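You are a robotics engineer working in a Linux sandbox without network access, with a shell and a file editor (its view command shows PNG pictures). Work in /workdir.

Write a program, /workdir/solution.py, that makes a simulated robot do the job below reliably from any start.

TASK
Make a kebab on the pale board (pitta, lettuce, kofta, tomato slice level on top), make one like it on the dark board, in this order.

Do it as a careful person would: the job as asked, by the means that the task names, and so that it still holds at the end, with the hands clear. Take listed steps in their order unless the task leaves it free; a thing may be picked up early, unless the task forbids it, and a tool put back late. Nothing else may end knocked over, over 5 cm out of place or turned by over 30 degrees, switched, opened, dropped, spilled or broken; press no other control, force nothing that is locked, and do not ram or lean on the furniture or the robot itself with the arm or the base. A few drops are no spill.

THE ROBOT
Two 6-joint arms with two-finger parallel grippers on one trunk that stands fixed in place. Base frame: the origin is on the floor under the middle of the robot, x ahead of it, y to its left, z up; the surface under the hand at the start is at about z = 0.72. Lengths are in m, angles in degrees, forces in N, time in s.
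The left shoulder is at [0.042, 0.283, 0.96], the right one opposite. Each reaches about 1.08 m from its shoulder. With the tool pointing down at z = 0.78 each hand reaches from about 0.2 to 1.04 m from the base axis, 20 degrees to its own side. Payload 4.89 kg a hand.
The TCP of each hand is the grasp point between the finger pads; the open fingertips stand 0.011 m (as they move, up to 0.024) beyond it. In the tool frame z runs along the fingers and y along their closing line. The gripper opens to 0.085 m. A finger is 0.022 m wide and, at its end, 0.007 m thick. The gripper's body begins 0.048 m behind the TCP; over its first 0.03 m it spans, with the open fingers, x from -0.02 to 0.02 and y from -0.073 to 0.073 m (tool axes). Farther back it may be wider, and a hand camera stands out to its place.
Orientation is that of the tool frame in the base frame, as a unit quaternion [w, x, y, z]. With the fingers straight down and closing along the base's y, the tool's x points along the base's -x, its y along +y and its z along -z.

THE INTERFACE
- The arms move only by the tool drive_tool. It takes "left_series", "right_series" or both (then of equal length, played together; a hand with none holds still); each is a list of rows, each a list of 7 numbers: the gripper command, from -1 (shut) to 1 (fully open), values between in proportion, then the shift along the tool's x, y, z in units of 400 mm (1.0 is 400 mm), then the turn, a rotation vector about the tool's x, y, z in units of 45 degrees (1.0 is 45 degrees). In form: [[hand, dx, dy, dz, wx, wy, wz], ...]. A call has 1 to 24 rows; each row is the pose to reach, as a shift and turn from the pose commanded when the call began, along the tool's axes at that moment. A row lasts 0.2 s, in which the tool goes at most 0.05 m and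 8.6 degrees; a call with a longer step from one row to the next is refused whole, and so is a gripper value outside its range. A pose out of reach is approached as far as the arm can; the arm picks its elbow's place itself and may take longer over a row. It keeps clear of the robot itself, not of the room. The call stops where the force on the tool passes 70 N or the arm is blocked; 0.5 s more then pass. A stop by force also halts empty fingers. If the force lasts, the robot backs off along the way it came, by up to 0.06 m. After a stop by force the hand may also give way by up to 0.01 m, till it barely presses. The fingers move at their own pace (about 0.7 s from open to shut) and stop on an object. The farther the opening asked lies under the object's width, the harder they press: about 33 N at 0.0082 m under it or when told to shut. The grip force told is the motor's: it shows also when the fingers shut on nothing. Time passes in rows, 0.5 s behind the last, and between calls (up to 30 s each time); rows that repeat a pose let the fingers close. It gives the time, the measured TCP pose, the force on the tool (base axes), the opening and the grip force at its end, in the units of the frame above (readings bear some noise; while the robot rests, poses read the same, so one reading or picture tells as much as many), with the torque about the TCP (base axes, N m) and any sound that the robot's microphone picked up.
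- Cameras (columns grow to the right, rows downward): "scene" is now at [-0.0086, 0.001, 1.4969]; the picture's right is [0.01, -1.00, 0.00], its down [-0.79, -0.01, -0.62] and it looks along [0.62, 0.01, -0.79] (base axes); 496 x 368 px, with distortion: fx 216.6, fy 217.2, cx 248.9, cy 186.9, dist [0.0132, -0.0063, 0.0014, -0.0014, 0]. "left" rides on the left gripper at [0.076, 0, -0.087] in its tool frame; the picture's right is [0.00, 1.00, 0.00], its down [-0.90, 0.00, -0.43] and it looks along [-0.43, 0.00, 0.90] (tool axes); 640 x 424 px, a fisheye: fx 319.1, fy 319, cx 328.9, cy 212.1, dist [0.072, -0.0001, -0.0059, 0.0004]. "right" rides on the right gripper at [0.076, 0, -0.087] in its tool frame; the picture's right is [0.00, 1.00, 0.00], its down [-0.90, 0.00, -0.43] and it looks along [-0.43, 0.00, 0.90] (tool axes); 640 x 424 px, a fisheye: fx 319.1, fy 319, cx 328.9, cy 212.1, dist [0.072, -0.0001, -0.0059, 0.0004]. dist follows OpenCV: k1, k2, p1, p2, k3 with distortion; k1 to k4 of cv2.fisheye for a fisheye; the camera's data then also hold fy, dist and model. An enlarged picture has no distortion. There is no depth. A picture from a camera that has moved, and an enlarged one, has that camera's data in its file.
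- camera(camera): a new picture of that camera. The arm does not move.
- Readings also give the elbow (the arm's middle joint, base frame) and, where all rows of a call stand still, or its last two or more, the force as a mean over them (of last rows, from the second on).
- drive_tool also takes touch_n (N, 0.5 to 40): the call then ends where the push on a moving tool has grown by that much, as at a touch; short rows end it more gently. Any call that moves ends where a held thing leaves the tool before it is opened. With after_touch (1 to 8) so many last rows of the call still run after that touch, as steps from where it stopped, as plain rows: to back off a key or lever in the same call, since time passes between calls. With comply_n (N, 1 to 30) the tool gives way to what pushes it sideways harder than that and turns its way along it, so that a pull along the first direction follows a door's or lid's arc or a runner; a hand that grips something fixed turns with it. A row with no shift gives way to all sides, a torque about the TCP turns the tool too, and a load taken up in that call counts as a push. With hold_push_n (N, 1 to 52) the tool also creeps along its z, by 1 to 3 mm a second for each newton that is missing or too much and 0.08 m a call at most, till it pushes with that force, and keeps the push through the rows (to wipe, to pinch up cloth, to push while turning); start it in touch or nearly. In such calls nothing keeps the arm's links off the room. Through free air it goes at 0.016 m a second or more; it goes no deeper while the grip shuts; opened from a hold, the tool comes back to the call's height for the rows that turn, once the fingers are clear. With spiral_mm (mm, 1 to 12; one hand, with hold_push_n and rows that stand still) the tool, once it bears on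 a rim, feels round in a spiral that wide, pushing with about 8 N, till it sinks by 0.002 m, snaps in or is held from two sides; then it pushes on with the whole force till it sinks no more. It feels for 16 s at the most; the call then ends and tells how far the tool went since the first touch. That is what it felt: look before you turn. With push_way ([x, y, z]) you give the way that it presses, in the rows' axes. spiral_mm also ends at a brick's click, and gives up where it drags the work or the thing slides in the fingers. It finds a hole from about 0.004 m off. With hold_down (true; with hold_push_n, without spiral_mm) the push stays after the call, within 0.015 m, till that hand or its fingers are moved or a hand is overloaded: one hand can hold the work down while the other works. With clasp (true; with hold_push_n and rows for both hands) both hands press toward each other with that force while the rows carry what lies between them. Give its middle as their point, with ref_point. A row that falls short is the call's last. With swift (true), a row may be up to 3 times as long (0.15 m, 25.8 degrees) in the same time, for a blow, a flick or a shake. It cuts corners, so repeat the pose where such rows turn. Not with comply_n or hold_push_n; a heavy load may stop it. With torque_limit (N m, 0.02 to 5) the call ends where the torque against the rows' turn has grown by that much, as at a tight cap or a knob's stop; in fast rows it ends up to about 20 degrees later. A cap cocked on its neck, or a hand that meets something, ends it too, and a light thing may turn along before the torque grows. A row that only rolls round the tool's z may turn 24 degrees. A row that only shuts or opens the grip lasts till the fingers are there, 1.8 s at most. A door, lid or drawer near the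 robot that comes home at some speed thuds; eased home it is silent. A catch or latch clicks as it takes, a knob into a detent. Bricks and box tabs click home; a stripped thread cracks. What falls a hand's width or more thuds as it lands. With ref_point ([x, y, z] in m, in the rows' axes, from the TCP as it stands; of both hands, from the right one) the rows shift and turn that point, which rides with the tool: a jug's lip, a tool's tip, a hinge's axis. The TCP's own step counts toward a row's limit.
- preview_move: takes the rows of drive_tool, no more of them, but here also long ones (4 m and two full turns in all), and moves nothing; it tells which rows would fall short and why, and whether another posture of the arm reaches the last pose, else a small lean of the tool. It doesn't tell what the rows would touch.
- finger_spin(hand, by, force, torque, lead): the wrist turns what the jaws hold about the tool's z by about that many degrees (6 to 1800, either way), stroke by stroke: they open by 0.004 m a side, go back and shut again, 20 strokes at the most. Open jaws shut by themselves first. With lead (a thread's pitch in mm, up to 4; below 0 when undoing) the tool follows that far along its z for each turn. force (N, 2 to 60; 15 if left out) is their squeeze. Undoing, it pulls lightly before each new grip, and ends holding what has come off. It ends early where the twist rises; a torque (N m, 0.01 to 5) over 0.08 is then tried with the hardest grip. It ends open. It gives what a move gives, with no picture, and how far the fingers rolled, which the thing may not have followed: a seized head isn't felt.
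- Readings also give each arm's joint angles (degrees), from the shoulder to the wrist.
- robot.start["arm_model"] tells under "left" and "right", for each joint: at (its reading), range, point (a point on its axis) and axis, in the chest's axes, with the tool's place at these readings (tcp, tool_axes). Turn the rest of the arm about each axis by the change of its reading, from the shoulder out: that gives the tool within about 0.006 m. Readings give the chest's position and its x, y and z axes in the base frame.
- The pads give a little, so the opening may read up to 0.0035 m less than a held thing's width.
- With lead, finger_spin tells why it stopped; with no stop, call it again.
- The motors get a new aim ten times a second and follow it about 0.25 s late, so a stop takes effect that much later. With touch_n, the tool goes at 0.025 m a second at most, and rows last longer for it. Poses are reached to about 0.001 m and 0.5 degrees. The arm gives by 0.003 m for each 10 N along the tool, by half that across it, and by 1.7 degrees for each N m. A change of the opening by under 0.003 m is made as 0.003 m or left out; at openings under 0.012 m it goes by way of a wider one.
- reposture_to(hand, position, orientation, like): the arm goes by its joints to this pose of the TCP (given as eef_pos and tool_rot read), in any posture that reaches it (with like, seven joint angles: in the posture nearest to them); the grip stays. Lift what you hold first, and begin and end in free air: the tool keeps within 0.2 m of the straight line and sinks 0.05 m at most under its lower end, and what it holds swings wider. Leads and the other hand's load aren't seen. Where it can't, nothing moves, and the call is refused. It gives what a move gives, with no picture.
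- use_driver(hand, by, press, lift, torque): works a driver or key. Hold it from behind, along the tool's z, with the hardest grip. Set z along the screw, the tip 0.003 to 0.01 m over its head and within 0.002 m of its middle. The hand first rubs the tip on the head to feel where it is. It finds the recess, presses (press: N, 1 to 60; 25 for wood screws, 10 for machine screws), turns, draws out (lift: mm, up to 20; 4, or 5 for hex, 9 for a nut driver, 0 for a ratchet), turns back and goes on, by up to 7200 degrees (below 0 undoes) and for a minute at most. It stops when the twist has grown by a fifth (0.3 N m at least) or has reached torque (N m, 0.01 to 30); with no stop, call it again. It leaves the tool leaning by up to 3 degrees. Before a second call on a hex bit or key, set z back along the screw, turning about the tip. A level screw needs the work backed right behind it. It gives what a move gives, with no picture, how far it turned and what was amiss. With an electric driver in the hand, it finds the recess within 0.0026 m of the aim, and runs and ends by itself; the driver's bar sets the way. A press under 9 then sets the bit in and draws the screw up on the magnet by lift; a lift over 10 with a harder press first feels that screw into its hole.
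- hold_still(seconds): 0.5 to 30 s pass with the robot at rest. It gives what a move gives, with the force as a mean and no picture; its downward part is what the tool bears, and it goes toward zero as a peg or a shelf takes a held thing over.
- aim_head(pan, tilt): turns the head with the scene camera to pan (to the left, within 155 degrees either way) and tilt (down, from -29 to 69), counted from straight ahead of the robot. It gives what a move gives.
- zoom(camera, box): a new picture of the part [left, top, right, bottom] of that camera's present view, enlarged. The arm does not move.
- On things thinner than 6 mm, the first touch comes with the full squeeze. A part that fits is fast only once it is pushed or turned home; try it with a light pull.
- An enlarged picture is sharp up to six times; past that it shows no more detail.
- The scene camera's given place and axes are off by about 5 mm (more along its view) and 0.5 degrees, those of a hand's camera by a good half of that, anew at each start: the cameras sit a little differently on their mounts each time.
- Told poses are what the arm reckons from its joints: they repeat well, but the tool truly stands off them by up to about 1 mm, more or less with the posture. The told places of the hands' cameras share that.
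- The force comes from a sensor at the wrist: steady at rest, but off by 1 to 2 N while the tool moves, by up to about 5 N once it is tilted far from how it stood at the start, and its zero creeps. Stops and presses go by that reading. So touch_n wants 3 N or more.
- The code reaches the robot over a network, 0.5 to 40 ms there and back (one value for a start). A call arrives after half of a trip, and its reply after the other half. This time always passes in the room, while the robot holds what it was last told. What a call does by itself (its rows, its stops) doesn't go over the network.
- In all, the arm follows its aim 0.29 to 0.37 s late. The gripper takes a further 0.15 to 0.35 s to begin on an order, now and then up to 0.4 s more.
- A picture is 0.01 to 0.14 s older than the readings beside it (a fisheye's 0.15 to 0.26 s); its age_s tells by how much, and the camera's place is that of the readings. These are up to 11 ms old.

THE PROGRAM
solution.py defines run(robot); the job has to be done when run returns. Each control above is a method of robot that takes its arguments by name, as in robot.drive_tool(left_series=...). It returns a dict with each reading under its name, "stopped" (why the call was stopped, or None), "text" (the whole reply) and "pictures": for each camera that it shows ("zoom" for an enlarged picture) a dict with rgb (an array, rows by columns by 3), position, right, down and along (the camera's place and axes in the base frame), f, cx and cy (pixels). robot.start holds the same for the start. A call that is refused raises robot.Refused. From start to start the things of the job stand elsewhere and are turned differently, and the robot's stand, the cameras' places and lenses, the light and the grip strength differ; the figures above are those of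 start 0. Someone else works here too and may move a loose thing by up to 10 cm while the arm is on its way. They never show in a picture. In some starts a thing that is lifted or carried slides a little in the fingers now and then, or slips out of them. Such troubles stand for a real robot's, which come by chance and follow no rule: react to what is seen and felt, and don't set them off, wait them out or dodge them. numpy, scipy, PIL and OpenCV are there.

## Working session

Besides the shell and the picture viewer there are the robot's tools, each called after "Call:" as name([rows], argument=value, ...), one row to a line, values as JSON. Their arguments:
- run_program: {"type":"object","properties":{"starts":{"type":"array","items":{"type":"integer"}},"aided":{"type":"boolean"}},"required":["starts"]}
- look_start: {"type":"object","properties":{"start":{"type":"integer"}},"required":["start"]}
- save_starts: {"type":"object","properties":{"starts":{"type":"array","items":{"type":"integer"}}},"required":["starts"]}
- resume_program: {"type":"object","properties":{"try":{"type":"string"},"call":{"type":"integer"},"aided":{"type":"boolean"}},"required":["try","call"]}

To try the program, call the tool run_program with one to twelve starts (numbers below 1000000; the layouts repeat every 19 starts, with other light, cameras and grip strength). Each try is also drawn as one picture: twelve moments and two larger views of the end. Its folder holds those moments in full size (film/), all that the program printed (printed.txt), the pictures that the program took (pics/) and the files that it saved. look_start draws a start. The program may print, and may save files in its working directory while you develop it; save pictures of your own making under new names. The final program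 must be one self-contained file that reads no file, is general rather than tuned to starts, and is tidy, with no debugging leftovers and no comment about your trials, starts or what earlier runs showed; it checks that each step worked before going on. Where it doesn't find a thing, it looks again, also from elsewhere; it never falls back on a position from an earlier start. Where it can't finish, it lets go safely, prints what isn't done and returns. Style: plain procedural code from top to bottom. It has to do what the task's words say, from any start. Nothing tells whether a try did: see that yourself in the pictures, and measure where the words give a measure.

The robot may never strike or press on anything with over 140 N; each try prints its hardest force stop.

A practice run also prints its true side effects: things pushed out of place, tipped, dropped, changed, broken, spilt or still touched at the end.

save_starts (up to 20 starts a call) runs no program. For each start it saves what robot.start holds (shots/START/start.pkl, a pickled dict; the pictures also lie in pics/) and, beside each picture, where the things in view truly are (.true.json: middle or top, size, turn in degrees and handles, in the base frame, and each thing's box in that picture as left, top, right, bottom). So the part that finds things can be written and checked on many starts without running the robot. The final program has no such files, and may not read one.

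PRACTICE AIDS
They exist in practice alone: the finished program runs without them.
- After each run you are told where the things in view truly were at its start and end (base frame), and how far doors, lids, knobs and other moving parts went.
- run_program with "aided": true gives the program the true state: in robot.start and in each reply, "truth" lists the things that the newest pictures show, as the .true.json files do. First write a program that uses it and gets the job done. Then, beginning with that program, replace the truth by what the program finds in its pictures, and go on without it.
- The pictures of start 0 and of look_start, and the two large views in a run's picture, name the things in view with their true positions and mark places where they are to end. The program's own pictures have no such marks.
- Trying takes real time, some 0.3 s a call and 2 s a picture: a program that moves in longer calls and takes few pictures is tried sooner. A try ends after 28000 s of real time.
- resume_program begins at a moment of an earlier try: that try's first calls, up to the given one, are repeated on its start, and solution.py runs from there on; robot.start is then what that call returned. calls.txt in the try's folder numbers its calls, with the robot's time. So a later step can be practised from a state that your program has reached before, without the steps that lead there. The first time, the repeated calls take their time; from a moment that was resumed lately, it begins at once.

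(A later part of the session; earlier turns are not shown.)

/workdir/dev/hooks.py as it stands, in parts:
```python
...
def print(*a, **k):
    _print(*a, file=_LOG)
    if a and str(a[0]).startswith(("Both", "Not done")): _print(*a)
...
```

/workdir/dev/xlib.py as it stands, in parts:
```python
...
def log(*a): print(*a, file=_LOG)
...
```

Call:
run_program(starts=[1,3,6,7,8,9,10,13,15,18], aided=true)

```text
start 1: the program ran to its end; ended at 39 s after 18 calls; force stops 0; side effects: none; picture: runs/034_start1/film.png
truly, at the start (base frame, m): warm pitta middle [0.484, 0.404, 0.751]; warm pitta middle [0.777, 0.371, 0.751]; cos lettuce leaf middle [0.535, -0.346, 0.732], turned -105.0 degrees; cos lettuce leaf middle [0.631, -0.371, 0.732], turned -105.0 degrees; lamb kofta middle [0.386, -0.31, 0.734]; lamb kofta middle [0.455, -0.33, 0.733]; tomato slice middle [0.723, 0.197, 0.729]; tomato slice middle [0.736, 0.122, 0.729]; pale board middle [0.435, 0.21, 0.729], turned -25.0 degrees; dark board middle [0.461, -0.011, 0.729], turned 178.0 degrees; slatted trivet middle [0.484, 0.403, 0.734], turned -55.0 degrees; white tomato dish middle [0.729, 0.159, 0.724], turned -80.0 degrees; white fillings tray middle [0.513, -0.341, 0.726], turned -105.0 degrees; slatted trivet middle [0.777, 0.372, 0.734], turned -80.0 degrees
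truly, at the end (base frame, m): warm pitta middle [0.471, 0.423, 0.75]; warm pitta middle [0.776, 0.394, 0.75]; cos lettuce leaf middle [0.535, -0.346, 0.732], turned -105.0 degrees; cos lettuce leaf middle [0.631, -0.371, 0.732], turned -105.0 degrees; lamb kofta middle [0.386, -0.31, 0.734]; lamb kofta middle [0.455, -0.33, 0.733]; tomato slice middle [0.723, 0.197, 0.729]; tomato slice middle [0.736, 0.122, 0.729]; pale board middle [0.435, 0.21, 0.729], turned -25.0 degrees; dark board middle [0.461, -0.011, 0.729], turned 178.0 degrees; slatted trivet middle [0.777, 0.372, 0.734], turned -80.0 degrees; slatted trivet middle [0.484, 0.403, 0.734], turned -55.0 degrees; white fillings tray middle [0.513, -0.341, 0.726], turned -105.0 degrees; white tomato dish middle [0.729, 0.159, 0.724], turned -80.0 degrees

start 3: the program ran to its end; ended at 110 s after 55 calls; force stops 0; side effects: none; picture: runs/034_start3/film.png
truly, at the start (base frame, m): warm pitta middle [0.55, 0.214, 0.745]; warm pitta middle [0.746, 0.192, 0.751]; cos lettuce leaf middle [0.63, -0.489, 0.732], turned -78.0 degrees; cos lettuce leaf middle [0.727, -0.468, 0.732], turned -78.0 degrees; lamb kofta middle [0.481, -0.524, 0.734]; lamb kofta middle [0.551, -0.511, 0.733]; tomato slice middle [0.771, -0.183, 0.729]; tomato slice middle [0.746, -0.255, 0.729]; pale board middle [0.498, 0.034, 0.729], turned -98.0 degrees; dark board middle [0.536, -0.249, 0.729], turned 5.0 degrees; white fillings tray middle [0.608, -0.495, 0.726], turned -78.0 degrees; slatted trivet middle [0.585, 0.25, 0.734], turned -90.0 degrees; slatted trivet middle [0.746, 0.193, 0.734], turned -120.0 degrees; white tomato dish middle [0.759, -0.219, 0.724], turned -109.0 degrees
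truly, at the end (base frame, m): warm pitta middle [0.55, 0.214, 0.745]; warm pitta middle [0.747, 0.192, 0.752]; cos lettuce leaf middle [0.63, -0.489, 0.732], turned -78.0 degrees; cos lettuce leaf middle [0.727, -0.468, 0.732], turned -78.0 degrees; lamb kofta middle [0.481, -0.524, 0.734]; lamb kofta middle [0.551, -0.511, 0.733]; tomato slice middle [0.771, -0.183, 0.729]; tomato slice middle [0.746, -0.255, 0.729]; pale board middle [0.498, 0.034, 0.729], turned -98.0 degrees; dark board middle [0.536, -0.249, 0.729], turned 5.0 degrees; slatted trivet middle [0.746, 0.193, 0.734], turned -120.0 degrees; slatted trivet middle [0.585, 0.25, 0.734], turned -90.0 degrees; white fillings tray middle [0.608, -0.495, 0.726], turned -78.0 degrees

start 6: the program ran to its end; ended at 129 s after 61 calls; force stops 0; side effects: none; picture: runs/034_start6/film.png
truly, at the start (base frame, m): warm pitta middle [0.507, 0.411, 0.751]; warm pitta middle [0.786, 0.324, 0.751]; cos lettuce leaf middle [0.648, -0.342, 0.732], turned -102.0 degrees; cos lettuce leaf middle [0.745, -0.363, 0.732], turned -102.0 degrees; lamb kofta middle [0.498, -0.312, 0.734]; lamb kofta middle [0.567, -0.33, 0.733]; tomato slice middle [0.776, 0.097, 0.729]; tomato slice middle [0.768, 0.022, 0.729]; pale board middle [0.548, 0.179, 0.729], turned -107.0 degrees; dark board middle [0.589, -0.074, 0.729], turned -97.0 degrees; white fillings tray middle [0.625, -0.339, 0.726], turned -102.0 degrees; white tomato dish middle [0.772, 0.059, 0.724], turned -96.0 degrees; slatted trivet middle [0.507, 0.41, 0.734], turned -91.0 degrees; slatted trivet middle [0.786, 0.324, 0.734], turned -66.0 degrees
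truly, at the end (base frame, m): warm pitta middle [0.517, 0.45, 0.747]; warm pitta middle [0.78, 0.344, 0.75]; cos lettuce leaf middle [0.648, -0.342, 0.732], turned -102.0 degrees; cos lettuce leaf middle [0.745, -0.363, 0.732], turned -102.0 degrees; lamb kofta middle [0.498, -0.312, 0.734]; lamb kofta middle [0.567, -0.33, 0.733]; tomato slice middle [0.776, 0.097, 0.729]; tomato slice middle [0.768, 0.022, 0.729]; pale board middle [0.548, 0.179, 0.729], turned -107.0 degrees; dark board middle [0.589, -0.074, 0.729], turned -97.0 degrees; slatted trivet middle [0.786, 0.324, 0.734], turned -66.0 degrees; slatted trivet middle [0.507, 0.41, 0.734], turned -91.0 degrees; white fillings tray middle [0.625, -0.339, 0.726], turned -102.0 degrees; white tomato dish middle [0.772, 0.059, 0.724], turned -96.0 degrees

start 7: the program ran to its end; ended at 214 s after 104 calls; force stops 0; side effects: none; picture: runs/034_start7/film.png
truly, at the start (base frame, m): warm pitta middle [0.573, 0.475, 0.751]; warm pitta middle [0.762, 0.42, 0.751]; cos lettuce leaf middle [0.714, -0.296, 0.732], turned -92.0 degrees; cos lettuce leaf middle [0.813, -0.299, 0.732], turned -92.0 degrees; lamb kofta middle [0.56, -0.294, 0.734]; lamb kofta middle [0.632, -0.299, 0.733]; tomato slice middle [0.779, 0.096, 0.729]; tomato slice middle [0.792, 0.021, 0.729]; pale board middle [0.475, 0.214, 0.729], turned -125.0 degrees; dark board middle [0.517, -0.028, 0.729], turned 169.0 degrees; white fillings tray middle [0.691, -0.297, 0.726], turned -92.0 degrees; slatted trivet middle [0.573, 0.474, 0.734], turned -90.0 degrees; slatted trivet middle [0.762, 0.421, 0.734], turned -61.0 degrees
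truly, at the end (base frame, m): warm pitta middle [0.574, 0.471, 0.751]; warm pitta middle [0.752, 0.443, 0.749]; cos lettuce leaf middle [0.714, -0.296, 0.732], turned -92.0 degrees; cos lettuce leaf middle [0.813, -0.299, 0.732], turned -92.0 degrees; lamb kofta middle [0.56, -0.294, 0.734]; lamb kofta middle [0.632, -0.299, 0.733]; tomato slice middle [0.779, 0.096, 0.729]; tomato slice middle [0.792, 0.021, 0.729]; pale board middle [0.475, 0.214, 0.729], turned -125.0 degrees; dark board middle [0.517, -0.028, 0.729], turned 169.0 degrees; slatted trivet middle [0.762, 0.421, 0.734], turned -61.0 degrees; slatted trivet middle [0.573, 0.474, 0.734], turned -90.0 degrees; white fillings tray middle [0.691, -0.297, 0.726], turned -92.0 degrees

start 8: the program ran to its end; ended at 184 s after 79 calls; force stops 0; side effects: none; picture: runs/034_start8/film.png
truly, at the start (base frame, m): warm pitta middle [0.474, 0.328, 0.751]; warm pitta middle [0.748, 0.235, 0.751]; cos lettuce leaf middle [0.556, -0.409, 0.732], turned -85.0 degrees; cos lettuce leaf middle [0.654, -0.4, 0.732], turned -85.0 degrees; lamb kofta middle [0.403, -0.424, 0.734]; lamb kofta middle [0.475, -0.421, 0.733]; tomato slice middle [0.767, 0.066, 0.729]; tomato slice middle [0.732, -0.001, 0.729]; pale board middle [0.568, 0.085, 0.729], turned -95.0 degrees; dark board middle [0.452, -0.161, 0.729], turned 98.0 degrees; white fillings tray middle [0.533, -0.412, 0.726], turned -85.0 degrees; slatted trivet middle [0.473, 0.327, 0.734], turned -114.0 degrees; slatted trivet middle [0.748, 0.236, 0.734], turned -73.0 degrees; white tomato dish middle [0.749, 0.033, 0.724], turned -117.0 degrees
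truly, at the end (base frame, m): warm pitta middle [0.462, 0.295, 0.747]; warm pitta middle [0.747, 0.241, 0.751]; cos lettuce leaf middle [0.556, -0.409, 0.732], turned -85.0 degrees; cos lettuce leaf middle [0.654, -0.4, 0.732], turned -85.0 degrees; lamb kofta middle [0.403, -0.424, 0.734]; lamb kofta middle [0.475, -0.421, 0.733]; tomato slice middle [0.767, 0.066, 0.729]; tomato slice middle [0.732, -0.001, 0.729]; pale board middle [0.568, 0.085, 0.729], turned -95.0 degrees; dark board middle [0.452, -0.161, 0.729], turned 98.0 degrees; slatted trivet middle [0.748, 0.236, 0.734], turned -73.0 degrees; white tomato dish middle [0.749, 0.033, 0.724], turned -117.0 degrees; slatted trivet middle [0.474, 0.328, 0.734], turned -114.0 degrees; white fillings tray middle [0.533, -0.412, 0.726], turned -85.0 degrees

start 9: the program ran to its end; ended at 237 s after 120 calls; force stops 0; side effects: none; picture: runs/034_start9/film.png
truly, at the start (base frame, m): warm pitta middle [0.446, 0.241, 0.751]; warm pitta middle [0.7, 0.195, 0.751]; cos lettuce leaf middle [0.558, -0.493, 0.732], turned -73.0 degrees; cos lettuce leaf middle [0.653, -0.464, 0.732], turned -73.0 degrees; lamb kofta middle [0.412, -0.541, 0.734]; lamb kofta middle [0.481, -0.522, 0.733]; tomato slice middle [0.75, -0.041, 0.729]; tomato slice middle [0.744, -0.116, 0.729]; pale board middle [0.387, -0.019, 0.729], turned 98.0 degrees; dark board middle [0.566, -0.202, 0.729], turned -86.0 degrees; slatted trivet middle [0.7, 0.196, 0.734], turned -74.0 degrees; white fillings tray middle [0.537, -0.501, 0.726], turned -73.0 degrees; white tomato dish middle [0.747, -0.078, 0.724], turned -94.0 degrees; slatted trivet middle [0.446, 0.24, 0.734], turned -85.0 degrees
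truly, at the end (base frame, m): warm pitta middle [0.447, 0.26, 0.751]; warm pitta middle [0.699, 0.198, 0.751]; cos lettuce leaf middle [0.558, -0.493, 0.732], turned -73.0 degrees; cos lettuce leaf middle [0.653, -0.464, 0.732], turned -73.0 degrees; lamb kofta middle [0.412, -0.541, 0.734]; lamb kofta middle [0.481, -0.522, 0.733]; tomato slice middle [0.75, -0.041, 0.729]; tomato slice middle [0.744, -0.116, 0.729]; pale board middle [0.387, -0.019, 0.729], turned 98.0 degrees; dark board middle [0.566, -0.202, 0.729], turned -86.0 degrees; slatted trivet middle [0.7, 0.196, 0.734], turned -74.0 degrees; slatted trivet middle [0.446, 0.24, 0.734], turned -85.0 degrees; white fillings tray middle [0.537, -0.501, 0.726], turned -73.0 degrees; white tomato dish middle [0.747, -0.078, 0.724], turned -94.0 degrees

start 10: the program ran to its end; ended at 41 s after 21 calls; force stops 0; side effects: none; picture: runs/034_start10/film.png
truly, at the start (base frame, m): warm pitta middle [0.615, 0.415, 0.751]; warm pitta middle [0.794, 0.447, 0.751]; cos lettuce leaf middle [0.768, -0.316, 0.732], turned -87.0 degrees; cos lettuce leaf middle [0.867, -0.311, 0.732], turned -87.0 degrees; lamb kofta middle [0.615, -0.327, 0.734]; lamb kofta middle [0.686, -0.326, 0.733]; tomato slice middle [0.837, -0.002, 0.729]; tomato slice middle [0.873, -0.069, 0.729]; pale board middle [0.596, 0.194, 0.729], turned 122.0 degrees; dark board middle [0.592, -0.071, 0.729], turned 163.0 degrees; slatted trivet middle [0.614, 0.415, 0.734], turned -116.0 degrees; slatted trivet middle [0.794, 0.447, 0.734], turned -78.0 degrees; white fillings tray middle [0.745, -0.319, 0.726], turned -87.0 degrees; white tomato dish middle [0.855, -0.036, 0.724], turned -61.0 degrees
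truly, at the end (base frame, m): warm pitta middle [0.616, 0.44, 0.748]; warm pitta middle [0.79, 0.434, 0.749]; cos lettuce leaf middle [0.768, -0.316, 0.732], turned -87.0 degrees; cos lettuce leaf middle [0.867, -0.311, 0.732], turned -87.0 degrees; lamb kofta middle [0.615, -0.327, 0.734]; lamb kofta middle [0.686, -0.326, 0.733]; tomato slice middle [0.837, -0.002, 0.729]; tomato slice middle [0.873, -0.069, 0.729]; pale board middle [0.596, 0.194, 0.729], turned 122.0 degrees; dark board middle [0.592, -0.071, 0.729], turned 163.0 degrees; slatted trivet middle [0.794, 0.447, 0.734], turned -78.0 degrees; slatted trivet middle [0.614, 0.415, 0.734], turned -116.0 degrees; white fillings tray middle [0.745, -0.319, 0.726], turned -87.0 degrees

start 13: the program ran to its end; ended at 111 s after 59 calls; force stops 0; side effects: warm pitta is still touched; picture: runs/034_start13/film.png
truly, at the start (base frame, m): warm pitta middle [0.46, 0.426, 0.751]; warm pitta middle [0.752, 0.332, 0.751]; cos lettuce leaf middle [0.565, -0.298, 0.732], turned -89.0 degrees; cos lettuce leaf middle [0.663, -0.296, 0.732], turned -89.0 degrees; lamb kofta middle [0.411, -0.303, 0.734]; lamb kofta middle [0.482, -0.304, 0.733]; tomato slice middle [0.739, 0.0, 0.729]; tomato slice middle [0.766, -0.071, 0.729]; pale board middle [0.535, 0.196, 0.729], turned -134.0 degrees; dark board middle [0.568, -0.061, 0.729], turned -92.0 degrees; slatted trivet middle [0.459, 0.425, 0.734], turned -60.0 degrees; white fillings tray middle [0.541, -0.3, 0.726], turned -89.0 degrees; slatted trivet middle [0.752, 0.332, 0.734], turned -121.0 degrees; white tomato dish middle [0.753, -0.035, 0.724], turned -70.0 degrees
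truly, at the end (base frame, m): warm pitta middle [0.393, 0.495, 0.745]; warm pitta middle [0.752, 0.332, 0.751]; cos lettuce leaf middle [0.565, -0.298, 0.732], turned -89.0 degrees; cos lettuce leaf middle [0.663, -0.296, 0.732], turned -89.0 degrees; lamb kofta middle [0.411, -0.303, 0.734]; lamb kofta middle [0.482, -0.304, 0.733]; tomato slice middle [0.739, 0.0, 0.729]; tomato slice middle [0.766, -0.071, 0.729]; pale board middle [0.535, 0.196, 0.729], turned -134.0 degrees; dark board middle [0.568, -0.061, 0.729], turned -92.0 degrees; slatted trivet middle [0.459, 0.426, 0.734], turned -60.0 degrees; white fillings tray middle [0.541, -0.3, 0.726], turned -89.0 degrees; slatted trivet middle [0.752, 0.332, 0.734], turned -121.0 degrees

start 15: the program ran to its end; ended at 210 s after 101 calls; force stops 0; side effects: none; picture: runs/034_start15/film.png
truly, at the start (base frame, m): warm pitta middle [0.62, 0.332, 0.751]; warm pitta middle [0.793, 0.301, 0.751]; cos lettuce leaf middle [0.666, -0.4, 0.732], turned -87.0 degrees; cos lettuce leaf middle [0.764, -0.395, 0.732], turned -87.0 degrees; lamb kofta middle [0.513, -0.412, 0.734]; lamb kofta middle [0.584, -0.411, 0.733]; tomato slice middle [0.831, -0.101, 0.729]; tomato slice middle [0.864, -0.169, 0.729]; pale board middle [0.56, 0.09, 0.729], turned 16.0 degrees; dark board middle [0.625, -0.13, 0.729], turned -92.0 degrees; slatted trivet middle [0.62, 0.331, 0.734], turned -80.0 degrees; slatted trivet middle [0.794, 0.302, 0.734], turned -105.0 degrees; white fillings tray middle [0.643, -0.403, 0.726], turned -87.0 degrees
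truly, at the end (base frame, m): warm pitta middle [0.616, 0.356, 0.749]; warm pitta middle [0.812, 0.426, 0.731]; cos lettuce leaf middle [0.666, -0.4, 0.732], turned -87.0 degrees; cos lettuce leaf middle [0.764, -0.395, 0.732], turned -87.0 degrees; lamb kofta middle [0.513, -0.412, 0.734]; lamb kofta middle [0.584, -0.411, 0.733]; tomato slice middle [0.831, -0.101, 0.729]; tomato slice middle [0.864, -0.169, 0.729]; pale board middle [0.56, 0.09, 0.729], turned 16.0 degrees; dark board middle [0.625, -0.13, 0.729], turned -92.0 degrees; slatted trivet middle [0.794, 0.302, 0.734], turned -105.0 degrees; slatted trivet middle [0.62, 0.331, 0.734], turned -80.0 degrees; white fillings tray middle [0.643, -0.403, 0.726], turned -87.0 degrees

start 18: the program ran to its end; ended at 155 s after 79 calls; force stops 0; side effects: none; picture: runs/034_start18/film.png
truly, at the start (base frame, m): warm pitta middle [0.475, 0.263, 0.751]; warm pitta middle [0.791, 0.201, 0.751]; cos lettuce leaf middle [0.576, -0.473, 0.732], turned -87.0 degrees; cos lettuce leaf middle [0.674, -0.468, 0.732], turned -87.0 degrees; lamb kofta middle [0.422, -0.483, 0.734]; lamb kofta middle [0.494, -0.482, 0.733]; tomato slice middle [0.749, 0.018, 0.729]; tomato slice middle [0.751, -0.058, 0.729]; pale board middle [0.534, 0.03, 0.729], turned -37.0 degrees; dark board middle [0.496, -0.221, 0.729], turned 29.0 degrees; white tomato dish middle [0.75, -0.02, 0.724], turned -89.0 degrees; white fillings tray middle [0.553, -0.475, 0.726], turned -87.0 degrees; slatted trivet middle [0.791, 0.201, 0.734], turned -93.0 degrees; slatted trivet middle [0.475, 0.263, 0.734], turned -97.0 degrees
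truly, at the end (base frame, m): warm pitta middle [0.48, 0.303, 0.746]; warm pitta middle [0.801, 0.219, 0.75]; cos lettuce leaf middle [0.576, -0.473, 0.732], turned -87.0 degrees; cos lettuce leaf middle [0.674, -0.468, 0.732], turned -87.0 degrees; lamb kofta middle [0.422, -0.483, 0.734]; lamb kofta middle [0.494, -0.482, 0.733]; tomato slice middle [0.749, 0.018, 0.729]; tomato slice middle [0.751, -0.058, 0.729]; pale board middle [0.534, 0.03, 0.729], turned -37.0 degrees; dark board middle [0.496, -0.221, 0.729], turned 29.0 degrees; slatted trivet middle [0.791, 0.201, 0.734], turned -93.0 degrees; white fillings tray middle [0.553, -0.475, 0.726], turned -87.0 degrees; slatted trivet middle [0.475, 0.263, 0.734], turned -97.0 degrees; white tomato dish middle [0.75, -0.02, 0.724], turned -89.0 degrees
```

```bash
cd /workdir/runs; cat > ../dev/hk.py <<'E'
import glob,sys,numpy as np
R=[]
for f in sorted(glob.glob('/workdir/runs/'+sys.argv[1]+'/log.txt')):
    s=f.split('start')[1].split('/')[0]; rows=[]
    for l in open(f):
        p=l.split()
        if p[0]=='R' and 'DROPPED' not in l:
            v=list(map(float,p[1:16])); rows.append(v)
            if v[13]>5 or v[14]>0.76: print(s,l.strip())
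        else: print(s,l.strip())
    R+=rows
R=np.array(R); bad=(R[:,13]>5)|(R[:,14]>0.76); hook=R[:,14]>0.775
print(len(R),bad.sum(),hook.sum())
for i,nm in ((0,'n'),(2,'depth'),(3,'lat'),(4,'lean'),(5,'z'),(6,'fixed'),(7,'w'),(8,'gf')):
    q=np.unique(np.quantile(R[:,i],[0,.25,.5,.75,1])); q=np.array([0,.5,1]) if nm=='fixed' else q; b=np.clip(np.searchsorted(q,R[:,i],'right')-1,0,len(q)-2)
    print(nm,[f"{q[k]:.4g}-{q[k+1]:.4g}: {hook[b==k].sum()}/{bad[b==k].sum()}/{(b==k).sum()}" for k in range(len(q)-1)])
E
python ../dev/hk.py '034_*'
```

```text
1 OFF [-0.024  0.001]
1 OFF [-0.022  0.003]
10 R 0 -0 16.2 -6.6 51 0.7520 0 0.3 34.0 0.3 34.0 0.3 33.8  22 0.808 HOOKED
10 U reclose 0.758
10 OFF [ 0.012 -0.007]
13 R 4 -0 16.7 -7.1 55 0.7536 0 0.9 33.9 0.3 34.2 0.3 34.3  34 0.805 HOOKED
13 U reclose 0.797
13 U shake 0.805
13 U reclose2 0.798
15 OFF [-0.025  0.001]
15 R 6 -8 21.7 0.0 60 0.7510 0 0.8 29.4 2.1 30.3 0.8 29.1  4 0.765
15 R 7 -1 9.2 -0.1 53 0.7498 0 1.6 8.7 1.6 8.8 1.6 8.7  1 0.765
15 R 8 -2 9.4 2.0 63 0.7499 0 0.8 28.9 0.8 29.6 0.8 28.9  43 0.811 HOOKED
15 U reclose 0.804
15 U shake 0.763
18 R 5 -2 11.8 3.0 53 0.7534 0 0.4 17.4 0.4 17.8 0.0 17.5  45 0.815 HOOKED
18 U reclose 0.757
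18 OFF [-0.018  0.009]
3 OFF [ 0.036 -0.035]
3 R 4 -3 10.3 -7.7 55 0.7539 1 0.7 8.5 1.3 7.8 1.3 8.1  2 0.764
3 R 5 -4 9.3 6.2 61 0.7506 1 1.3 8.4 2.0 0.0  DROPPED
6 R 1 -3 15.3 -2.4 57 0.7522 0 1.2 14.3 1.2 14.0 1.2 14.4  41 0.818 HOOKED
6 U reclose 0.757
6 OFF [-0.021  0.003]
7 OFF [-0.024  0.002]
8 R 7 5 10.3 -6.0 52 0.7503 0 2.1 5.0 2.1 0.1  DROPPED
8 R 0 1 11.5 -7.8 63 0.7529 1 1.7 4.5 2.1 0.1  DROPPED
9 OFF [-0.02   0.003]
67 8 5
n ['0-0.5: 1/1/17', '0.5-2: 1/1/11', '2-4: 0/0/17', '4-8: 3/6/22']
depth ['9-10.6: 1/3/17', '10.6-12.4: 1/1/16', '12.4-16.35: 2/2/17', '16.35-21.9: 1/2/17']
lat ['-8--4.1: 2/3/17', '-4.1--0.4: 1/1/16', '-0.4-3.1: 2/4/16', '3.1-7.9: 0/0/18']
lean ['51-54.5: 2/3/17', '54.5-57: 1/2/10', '57-61: 1/2/21', '61-64: 1/1/19']
z ['0.749-0.7505: 1/2/14', '0.7505-0.7521: 1/2/19', '0.7521-0.7532: 1/1/17', '0.7532-0.7549: 2/3/17']
fixed ['0-0.5: 5/7/39', '0.5-1: 0/1/28']
w ['0.3-0.8: 2/3/14', '0.8-1.2: 2/3/19', '1.2-1.4: 1/1/17', '1.4-3.2: 0/1/17']
gf ['2.7-10.25: 0/2/17', '10.25-17.7: 2/2/16', '17.7-18.95: 0/0/17', '18.95-34.6: 3/4/17']
```

```bash
cd /workdir/dev; ls; cat build.sh; wc -l p1_head.py p2_see.py p3_move.py p4_task.py hooks.py; cat p1_head.py
```

```text
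build.sh
cal.py
colours.py
cs.py
cs2.py
e1.py
e10.py
e11.py
e12.py
e13.py
e14.py
e15.py
e16.py
e17.py
e18.py
e19.py
e2.py
e20.py
e21.py
e22.py
e23.py
e24.py
e3.py
e4.py
e5.py
e6.py
e7.py
e8.py
e9.py
ed.py
fb.py
fing.py
hk.py
hooks.py
lg.sh
lib.py
mk.sh
mont.py
off.py
outl.py
p1_head.py
p2_see.py
p3_move.py
p4_task.py
pv.py
sm.py
v1
v2
v3
vr.py
vv.py
xlib.py
zz.py
#!/bin/bash
cd /workdir/dev
cat p1_head.py p2_see.py p3_move.py p4_task.py "$@" > /workdir/solution.py
python -m py_compile /workdir/solution.py && wc -l /workdir/solution.py
  159 p1_head.py
  190 p2_see.py
  257 p3_move.py
  319 p4_task.py
   72 hooks.py
  997 total
"""Makes a kebab on the pale board, then one like it on the dark board.

A hand's pose is an array [x, y, z, yaw, lean, opening]: the point midway between the fingertips,
the turn about the vertical and the lean about the tool's x axis in degrees, and the opening.
A thing is a dict of its kind, its middle "xy", its "yaw" and the height "z" on which it rests.
"cell" is a dict of the robot and of all that is known about it and about the table.
"""
from functools import lru_cache
from itertools import product

import cv2
import numpy as np
from scipy.ndimage import binary_dilation, map_coordinates
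from scipy.spatial.transform import Rotation

BOARDS = ("pale board", "dark board")
LAYERS = ("pitta", "lettuce", "kofta", "tomato")
ATTEMPTS = 12
LEAST_FIT = 0.33
FLAT_PITTA_AREA = (0.0127, 0.017)

# Heights in the base frame.
TABLE_Z = 0.72
TRAY_Z = TABLE_Z + 0.004
TRIVET_Z = TABLE_Z + 0.028
CARRY_Z = TABLE_Z + 0.10
HANG_Z = TABLE_Z + 0.235

PARKED = {"left": (0.45, 0.56, 1.0), "right": (0.45, -0.56, 1.0)}
TABLE_MIDDLE = np.array([0.65, -0.03])
FULL_OPENING = 0.085
REACH = 0.92  # from an arm's upright axis, with the tool pointing down

# For each kind: half length, half width and squareness of its outline, the height of that
# outline over what it rests on, and by how much it raises the next layer.
SIZES = {
    "pale board": (0.105, 0.070, 30, 0.018, 0.018),
    "dark board": (0.105, 0.070, 30, 0.018, 0.018),
    "pitta": (0.0845, 0.0545, 2.1, 0.004, 0.007),
    "lettuce": (0.080, 0.042, 2, 0.011, 0.0045),
    "kofta": (0.067, 0.023, 4, 0.010, 0.018),
    "tomato": (0.0225, 0.0225, 2, 0.006, 0.008),
}
# Half of a leaf's green blade, from the notch of its white stalk to its tip.
BLADE = [(-0.030, 0.002), (-0.058, 0.018), (-0.050, 0.024), (-0.040, 0.029), (-0.020, 0.036), (0.0, 0.041),
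         (0.020, 0.042), (0.040, 0.040), (0.060, 0.029), (0.070, 0.018), (0.079, 0.002)]

# The grips on each filling: the place along it, the turn of the hand, its width there and a drawback.
GRIPS = {
    "lettuce": [(-0.006, 0, 0.078, 0), (-0.018, 0, 0.075, 0.3), (0.02, 0, 0.08, 0.5), (-0.038, 0, 0.063, 1.2),
                (0.058, 0, 0.07, 1.4)],
    "kofta": [(0, 0, 0.042, 0), (0.02, 0, 0.042, 0.4), (-0.02, 0, 0.042, 0.4)],
    "tomato": [(0, turn, 0.045, abs(turn) / 300) for turn in (0, 30, -30, 60, -60, 90)],
}
# For each filling: how far under its width the first light squeeze goes, how much deeper each further one,
# and the fingertips' height over its underside.
SQUEEZES = {"lettuce": (0.0038, 0.0018, 0.001), "kofta": (0.012, 0.003, 0.004), "tomato": (0.0057, 0.0017, 0.0015)}
HOLDING_FORCE = 2.2
# How far each layer may lie from the middle of the one below, along it and across it.
TOLERANCE = {"pitta": (0.02, 0.016), "lettuce": (0.02, 0.012), "kofta": (0.02, 0.012), "tomato": (0.02, 0.007)}

# Colours relative to the table's, so that light and colour cast drop out:
# mean and spread of log(red / green), log(blue / green) and log(green).
COLOURS = [
    ("table", (0.00, 0.00, -0.15), (0.06, 0.06, 0.50)),
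    ("china", (0.235, -0.235, 0.45), (0.025, 0.028, 0.30)),
    ("china", (0.23, -0.34, 0.18), (0.022, 0.055, 0.14)),
    ("trivet", (0.50, -0.60, -0.15), (0.05, 0.07, 0.20)),
    ("pale board", (0.38, -0.46, 0.27), (0.03, 0.05, 0.13)),
    ("dark board", (0.42, -0.33, -0.20), (0.04, 0.03, 0.22)),
    ("dark board", (0.33, -0.28, 0.12), (0.03, 0.025, 0.15)),
    ("pitta", (0.31, -0.36, 0.56), (0.05, 0.06, 0.12)),
    ("pitta", (0.24, -0.31, 0.56), (0.035, 0.035, 0.08)),
    ("lettuce", (0.17, -0.72, 0.50), (0.05, 0.10, 0.30)),
    ("kofta", (0.43, -0.42, 0.00), (0.035, 0.04, 0.16)),
    ("tomato", (0.90, -0.48, -0.15), (0.17, 0.18, 0.35)),
]


# ---------------------------------------------------------------- geometry

def heading(yaw):
    """The level unit vector at this angle."""
    return np.array([np.cos(np.radians(yaw)), np.sin(np.radians(yaw))])


def wrap(angle, period=360):
    return (angle + period / 2) % period - period / 2


def distance(a, b):
    return float(np.linalg.norm(np.subtract(a, b)))


def outline(kind):
    """The outline of a kind as a polygon, with its length along x."""
    if kind == "lettuce":
        return np.array(BLADE + [(x, -y) for x, y in reversed(BLADE)])
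    length, width, squareness = SIZES[kind][:3]
    rays = heading(np.arange(0, 360, 2)).T
    return rays / np.linalg.norm(rays / (length, width), ord=squareness, axis=1, keepdims=True)


def offset_from(thing, xy):
    """Points along and across a thing, counted from its middle."""
    return (xy - thing["xy"]) @ np.array([heading(thing["yaw"]), heading(thing["yaw"] + 90)]).T


def point_on(thing, along, across):
    return thing["xy"] + along * heading(thing["yaw"]) + across * heading(thing["yaw"] + 90)


def carried(thing, before, after):
    """A thing as it lies once what carries it has gone from one place and yaw to another."""
    return dict(thing, xy=point_on(after, *offset_from(before, thing["xy"])),
                yaw=thing["yaw"] + after["yaw"] - before["yaw"], z=thing["z"] + after["z"] - before["z"])


def place_of(pose):
    return {"xy": pose[:2], "z": pose[2], "yaw": pose[3]}


def covers(thing, xy, margin=0.0):
    length, width, squareness = SIZES[thing["kind"]][:3]
    return np.linalg.norm(offset_from(thing, xy) / (length + margin, width + margin), ord=squareness, axis=-1) < 1


def top_of(thing):
    return thing["z"] + SIZES[thing["kind"]][4]


def finger_reach(opening):
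    """How far the fingertips stand beyond the TCP; they swing forward as they shut."""
    return np.interp(opening, (0, 0.015, 0.03, 0.045, 0.06, 0.07, 0.085),
                     (0.024, 0.024, 0.0234, 0.0216, 0.0188, 0.0162, 0.011))


def upright(xy, z, yaw, opening):
    return np.array([xy[0], xy[1], z, yaw, 0.0, opening])


def leaning(xy, z, azimuth, lean, opening):
    """The pose that points along an azimuth with the inner edge of its lower fingertip at a place."""
    forward, up = opening / 2 * heading(abs(lean))
    return np.array([*(xy + forward * heading(azimuth)), z + up, wrap(azimuth - 90 * np.sign(lean)), lean, opening])


def tool_frame(pose):
    """The TCP's position and rotation matrix for a pose."""
    axes = Rotation.from_euler("ZX", pose[3:5], degrees=True).as_matrix() @ np.diag([-1.0, 1.0, -1.0])
    return pose[:3] - finger_reach(pose[5]) * axes[:, 2], axes


def read_frame(reading, hand):
    """The TCP's position and rotation matrix in a reading."""
    quaternion = np.roll(reading[hand + "_tool_rot"], -1)
    return np.array(reading[hand + "_eef_pos"]), Rotation.from_quat(quaternion).as_matrix()
```

```bash
cd /workdir/dev; cat p2_see.py
```

```text
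# ---------------------------------------------------------------- seeing

def project(picture, points):
    """The pixels (column, row) at which points of the base frame appear."""
    rays = np.asarray(points) - picture["position"]
    x, y, z = rays @ picture["right"], rays @ picture["down"], rays @ picture["along"]
    dist = picture.get("dist")
    if picture.get("model") == "fisheye":
        radius = np.hypot(x, y) + 1e-9
        angle = np.arctan2(radius, z)
        scale = angle * np.polyval([*dist[::-1], 1], angle ** 2) / radius
    else:
        scale = 1 / np.maximum(z, 1e-3)
        if dist is not None:
            scale = scale * np.polyval([dist[1], dist[0], 1], (x * x + y * y) * scale ** 2)
    return np.stack([picture["cx"] + picture["f"] * x * scale,
                     picture["cy"] + picture.get("fy", picture["f"]) * y * scale], axis=-1)


def level_grid(middle, half, pitch, z):
    """Points of a level square; rows run along y, columns along x."""
    steps = np.arange(-round(half / pitch), round(half / pitch) + 1) * pitch
    x, y = np.meshgrid(middle[0] + steps, middle[1] + steps)
    return np.stack([x, y, np.full_like(x, z)], axis=-1)


def sample(picture, image, points):
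    """The values of an image, laid over the picture, at a 2-D array of points; 0 outside."""
    pixels = project(picture, points).astype(np.float32)
    return cv2.remap(image, pixels[..., 0], pixels[..., 1], cv2.INTER_LINEAR)


def table_colour(picture):
    """The colour in which a camera sees the blue table."""
    rgb = sample(picture, picture["rgb"], level_grid(TABLE_MIDDLE, 0.4, 0.01, TABLE_Z)).reshape(-1, 3).astype(float)
    blue = (rgb[:, 2] > 1.12 * rgb[:, 0]) & (rgb[:, 2] > rgb[:, 1])
    return np.median(rgb[blue] if blue.any() else rgb, axis=0)


def mount_error(reading, hand):
    """How far a hand's camera sits off its told place (tool axes), from the fingers' light flanks."""
    picture = reading["pictures"][hand]
    position, axes = read_frame(reading, hand)
    grey = cv2.GaussianBlur(picture["rgb"].mean(axis=2), (0, 0), 1.0)
    inner, outer, root = reading[hand + "_width"] / 2 + 0.002, reading[hand + "_width"] / 2 + 0.007, -0.0265
    marks = []
    for side in (-1, 1):
        for light in (-1, 1):
            inset = 0.0007 * light
            marks += [(0.011, side * y, z, light) for y in (inner + inset, outer - inset)
                      for z in np.linspace(-0.024, 0, 9)]
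            marks += [(0.011, side * y, root + inset, light) for y in np.linspace(inner + 0.001, outer - 0.001, 6)]
    marks = np.array(marks)
    best = np.zeros(3)
    for span, count in ((0.011, 27), (0.001, 11)):
        steps = np.linspace(-span, span, count)
        shifts = best + np.stack(np.meshgrid(steps, steps, steps), axis=-1).reshape(-1, 3)
        pixels = project(picture, position + (marks[:, :3] - shifts[:, None]) @ axes.T)
        contrast = map_coordinates(grey, [pixels[..., 1], pixels[..., 0]], order=1) @ marks[:, 3]
        best = shifts[contrast.argmax()]
    return best


def gripper_mask(picture, reading, hand):
    """1 where a hand's camera sees past its own gripper, else 0."""
    position, axes = read_frame(reading, hand)
    half = reading[hand + "_width"] / 2
    tip = finger_reach(2 * half)
    mask = np.ones(picture["rgb"].shape[:2], np.uint8)
    for side in (-1, 1):
        sections = [(0.011, half, half + 0.008, tip), (0.011, half, half + 0.012, tip - 0.036),
                    (0.016, half - 0.004, half + 0.021, tip - 0.046), (0.020, 0.005, half + 0.03, -0.058)]
        for pair in zip(sections, sections[1:]):
            corners = [(x, side * y, z) for depth, near, far, z in pair for x in (-depth, depth) for y in (near, far)]
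            pixels = project(picture, position + np.array(corners) @ axes.T)
            cv2.fillConvexPoly(mask, cv2.convexHull(pixels.round().astype(np.int32)), 0)
    return cv2.erode(mask, np.ones((5, 5), np.uint8))


def colour_features(rgb, table_rgb):
    red, green, blue = np.moveaxis(np.log(np.clip(rgb, 1, 255) / table_rgb).astype(np.float32), -1, 0)
    return red - green, blue - green, green


def classify(picture, mask=1):
    """Adds to a picture an image for each colour: +1 where it is, -1 where it is not, 0 where hidden."""
    table_rgb = table_colour(picture)
    features = colour_features(cv2.GaussianBlur(picture["rgb"].astype(np.float32), (0, 0), 1.0), table_rgb)
    weights = {}
    for name, (red, blue, level), spreads in COLOURS:
        means = colour_features(table_rgb * np.exp([level + red, level, level + blue]), table_rgb)
        misfit = sum(((value - mean) / spread) ** 2 for value, mean, spread in zip(features, means, spreads))
        weights[name] = weights.get(name, 0) + (1 + misfit / 6) ** -5
    total = sum(weights.values()) + 1e-4
    weights["kofta"] += 0.5 * weights["dark board"] + 0.3 * weights["pale board"]  # its shade and its shine
    weights["pitta"] += 0.3 * weights["china"]  # where it is bleached by the light
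    return dict(picture, evidence={name: ((2 * weight / total - 1) * mask).astype(np.float32)
                                   for name, weight in weights.items()})


@lru_cache(maxsize=None)
def template(kind, pitch):
    """Weights that add up to +1/2 on a band inside a kind's outline and to -1/2 on one outside."""
    half = int((np.linalg.norm(outline(kind), axis=1).max() + 0.012) / pitch)
    fine = np.zeros((8 * half + 4, 8 * half + 4), np.uint8)
    cv2.fillPoly(fine, [np.round((outline(kind) * 4 / pitch + 4 * half + 1.5) * 16).astype(np.int32)], 1, shift=4)
    depth = (cv2.distanceTransform(fine, cv2.DIST_L2, 5) - cv2.distanceTransform(1 - fine, cv2.DIST_L2, 5)) * pitch / 4
    inside, outside = (depth > 0) & (depth < 0.014), (depth < 0) & (depth > -0.008)
    weights = (inside / inside.sum() - outside / outside.sum()).astype(np.float32)
    return 8 * cv2.resize(weights, None, fx=0.25, fy=0.25, interpolation=cv2.INTER_AREA)


def match(view, kind, z, middle, reach, pitch, yaws, but):
    """For each place within reach of a middle: the place, how well the kind fits there and at which yaw."""
    weights = template(kind, pitch)
    half = weights.shape[0] // 2
    grid = level_grid(middle, (round(reach / pitch) + half) * pitch, pitch, z + SIZES[kind][3])
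    evidence = sample(view, view["evidence"][kind], grid)
    for other in but:
        evidence[covers(other, grid[..., :2], 0.006)] = -1
    fits = np.array([cv2.matchTemplate(
        evidence, cv2.warpAffine(weights, cv2.getRotationMatrix2D((half, half), -float(yaw), 1), weights.shape),
        cv2.TM_CCORR) for yaw in yaws])
    return grid[half:-half, half:-half, :2].reshape(-1, 2), fits.max(axis=0).ravel(), yaws[fits.argmax(axis=0).ravel()]


def locate(view, kind, z, near, reach, but=()):
    """The thing of this kind near a place, other than the things "but"; None if none is seen."""
    yaws = np.arange(0, {"tomato": 1, "lettuce": 360}.get(kind, 180), 6.0)
    places, fits, yaws = match(view, kind, z, near, reach, 0.003, yaws, but)
    best = np.argmax(fits - 0.25 * np.linalg.norm(places - near, axis=1) / max(reach, 0.12))
    places, fits, yaws = match(view, kind, z, places[best], 0.006, 0.001, yaws[best] + np.arange(-6.0, 7.0), but)
    best = fits.argmax()
    if fits[best] < LEAST_FIT:
        return None
    return {"kind": kind, "xy": places[best], "yaw": yaws[best], "z": z, "fit": float(fits[best])}


def find_bread(view, z, near, reach, but=()):
    """The patch of pitta nearest to a place, whatever its shape, with the points of its rim; or None."""
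    grid = level_grid(near, reach + 0.1, 0.002, z)
    evidence = cv2.GaussianBlur(sample(view, view["evidence"]["pitta"], grid), (0, 0), 1.5)
    for other in but:
        evidence[covers(other, grid[..., :2], 0.02)] = -1
    bread = cv2.morphologyEx((evidence > 0.02).astype(np.uint8), cv2.MORPH_CLOSE, np.ones((5, 5), np.uint8))
    bread = cv2.morphologyEx(bread, cv2.MORPH_OPEN, cv2.getStructuringElement(cv2.MORPH_ELLIPSE, (7, 7)))
    patches = []
    for contour in cv2.findContours(bread, cv2.RETR_EXTERNAL, cv2.CHAIN_APPROX_NONE)[0]:
        rim = grid[contour[:, 0, 1], contour[:, 0, 0], :2]
        area = cv2.contourArea(contour) * 0.002 ** 2
        if 0.003 < area < 0.025 and distance(rim.mean(axis=0), near) < reach:
            x, y = np.linalg.svd(rim - rim.mean(axis=0), full_matrices=False)[2][0]
            patches.append({"kind": "pitta", "xy": rim.mean(axis=0), "yaw": np.degrees(np.arctan2(y, x)), "z": z,
                            "rim": rim, "area": area})
    return min(patches, key=lambda patch: distance(patch["xy"], near), default=None)


def clutter(view, thing):
    """A function that tells which share of some points near a thing is not on bare table or bare china."""
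    grid = level_grid(thing["xy"], 0.11, 0.001, thing["z"] + 0.004)
    table, china = (sample(view, view["evidence"][name], grid) > 0 for name in ("table", "china"))
    taken = ~(table | (china & ~binary_dilation(table, iterations=6)))
    return lambda xy: map_coordinates(taken.astype(float), ((xy - grid[0, 0, :2]) / 0.001).T[::-1], order=1).mean()


def table_beside(view, rim, azimuth, z):
    """Whether there is bare table where a finger comes in along an azimuth toward a point of a rim."""
    out, across = np.meshgrid(np.linspace(0.007, 0.03, 11), np.linspace(-0.017, 0.017, 15))
    xy = rim - out[..., None] * heading(azimuth) + across[..., None] * heading(azimuth + 90)
    return np.mean(sample(view, view["evidence"]["table"], np.dstack([xy, np.full_like(out, z)])) > 0) > 0.97


def measure_rim(views, middle, azimuth):
    """The distance from a pitta's middle back along an azimuth to its rim, and the rim's height.

    The rim's height is the one at which two views agree on that distance.
    """
    heights = np.arange(TABLE_Z - 0.01, TABLE_Z + 0.05, 0.001)
    out, z = np.meshgrid(np.arange(0.03, 0.125, 0.0005), heights)
    radii = []
    for view in views:
        table = 0
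        for across in np.linspace(-0.008, 0.008, 5):
            xy = middle - out[..., None] * heading(azimuth) + across * heading(azimuth + 90)
            table = table + sample(view, view["evidence"]["table"], np.dstack([xy, z]))
        radii.append(out[0, np.cumsum(table, axis=1).argmin(axis=1)])
    best = np.abs(radii[0] - radii[1]).argmin()
    return radii[0][best], heights[best]
```

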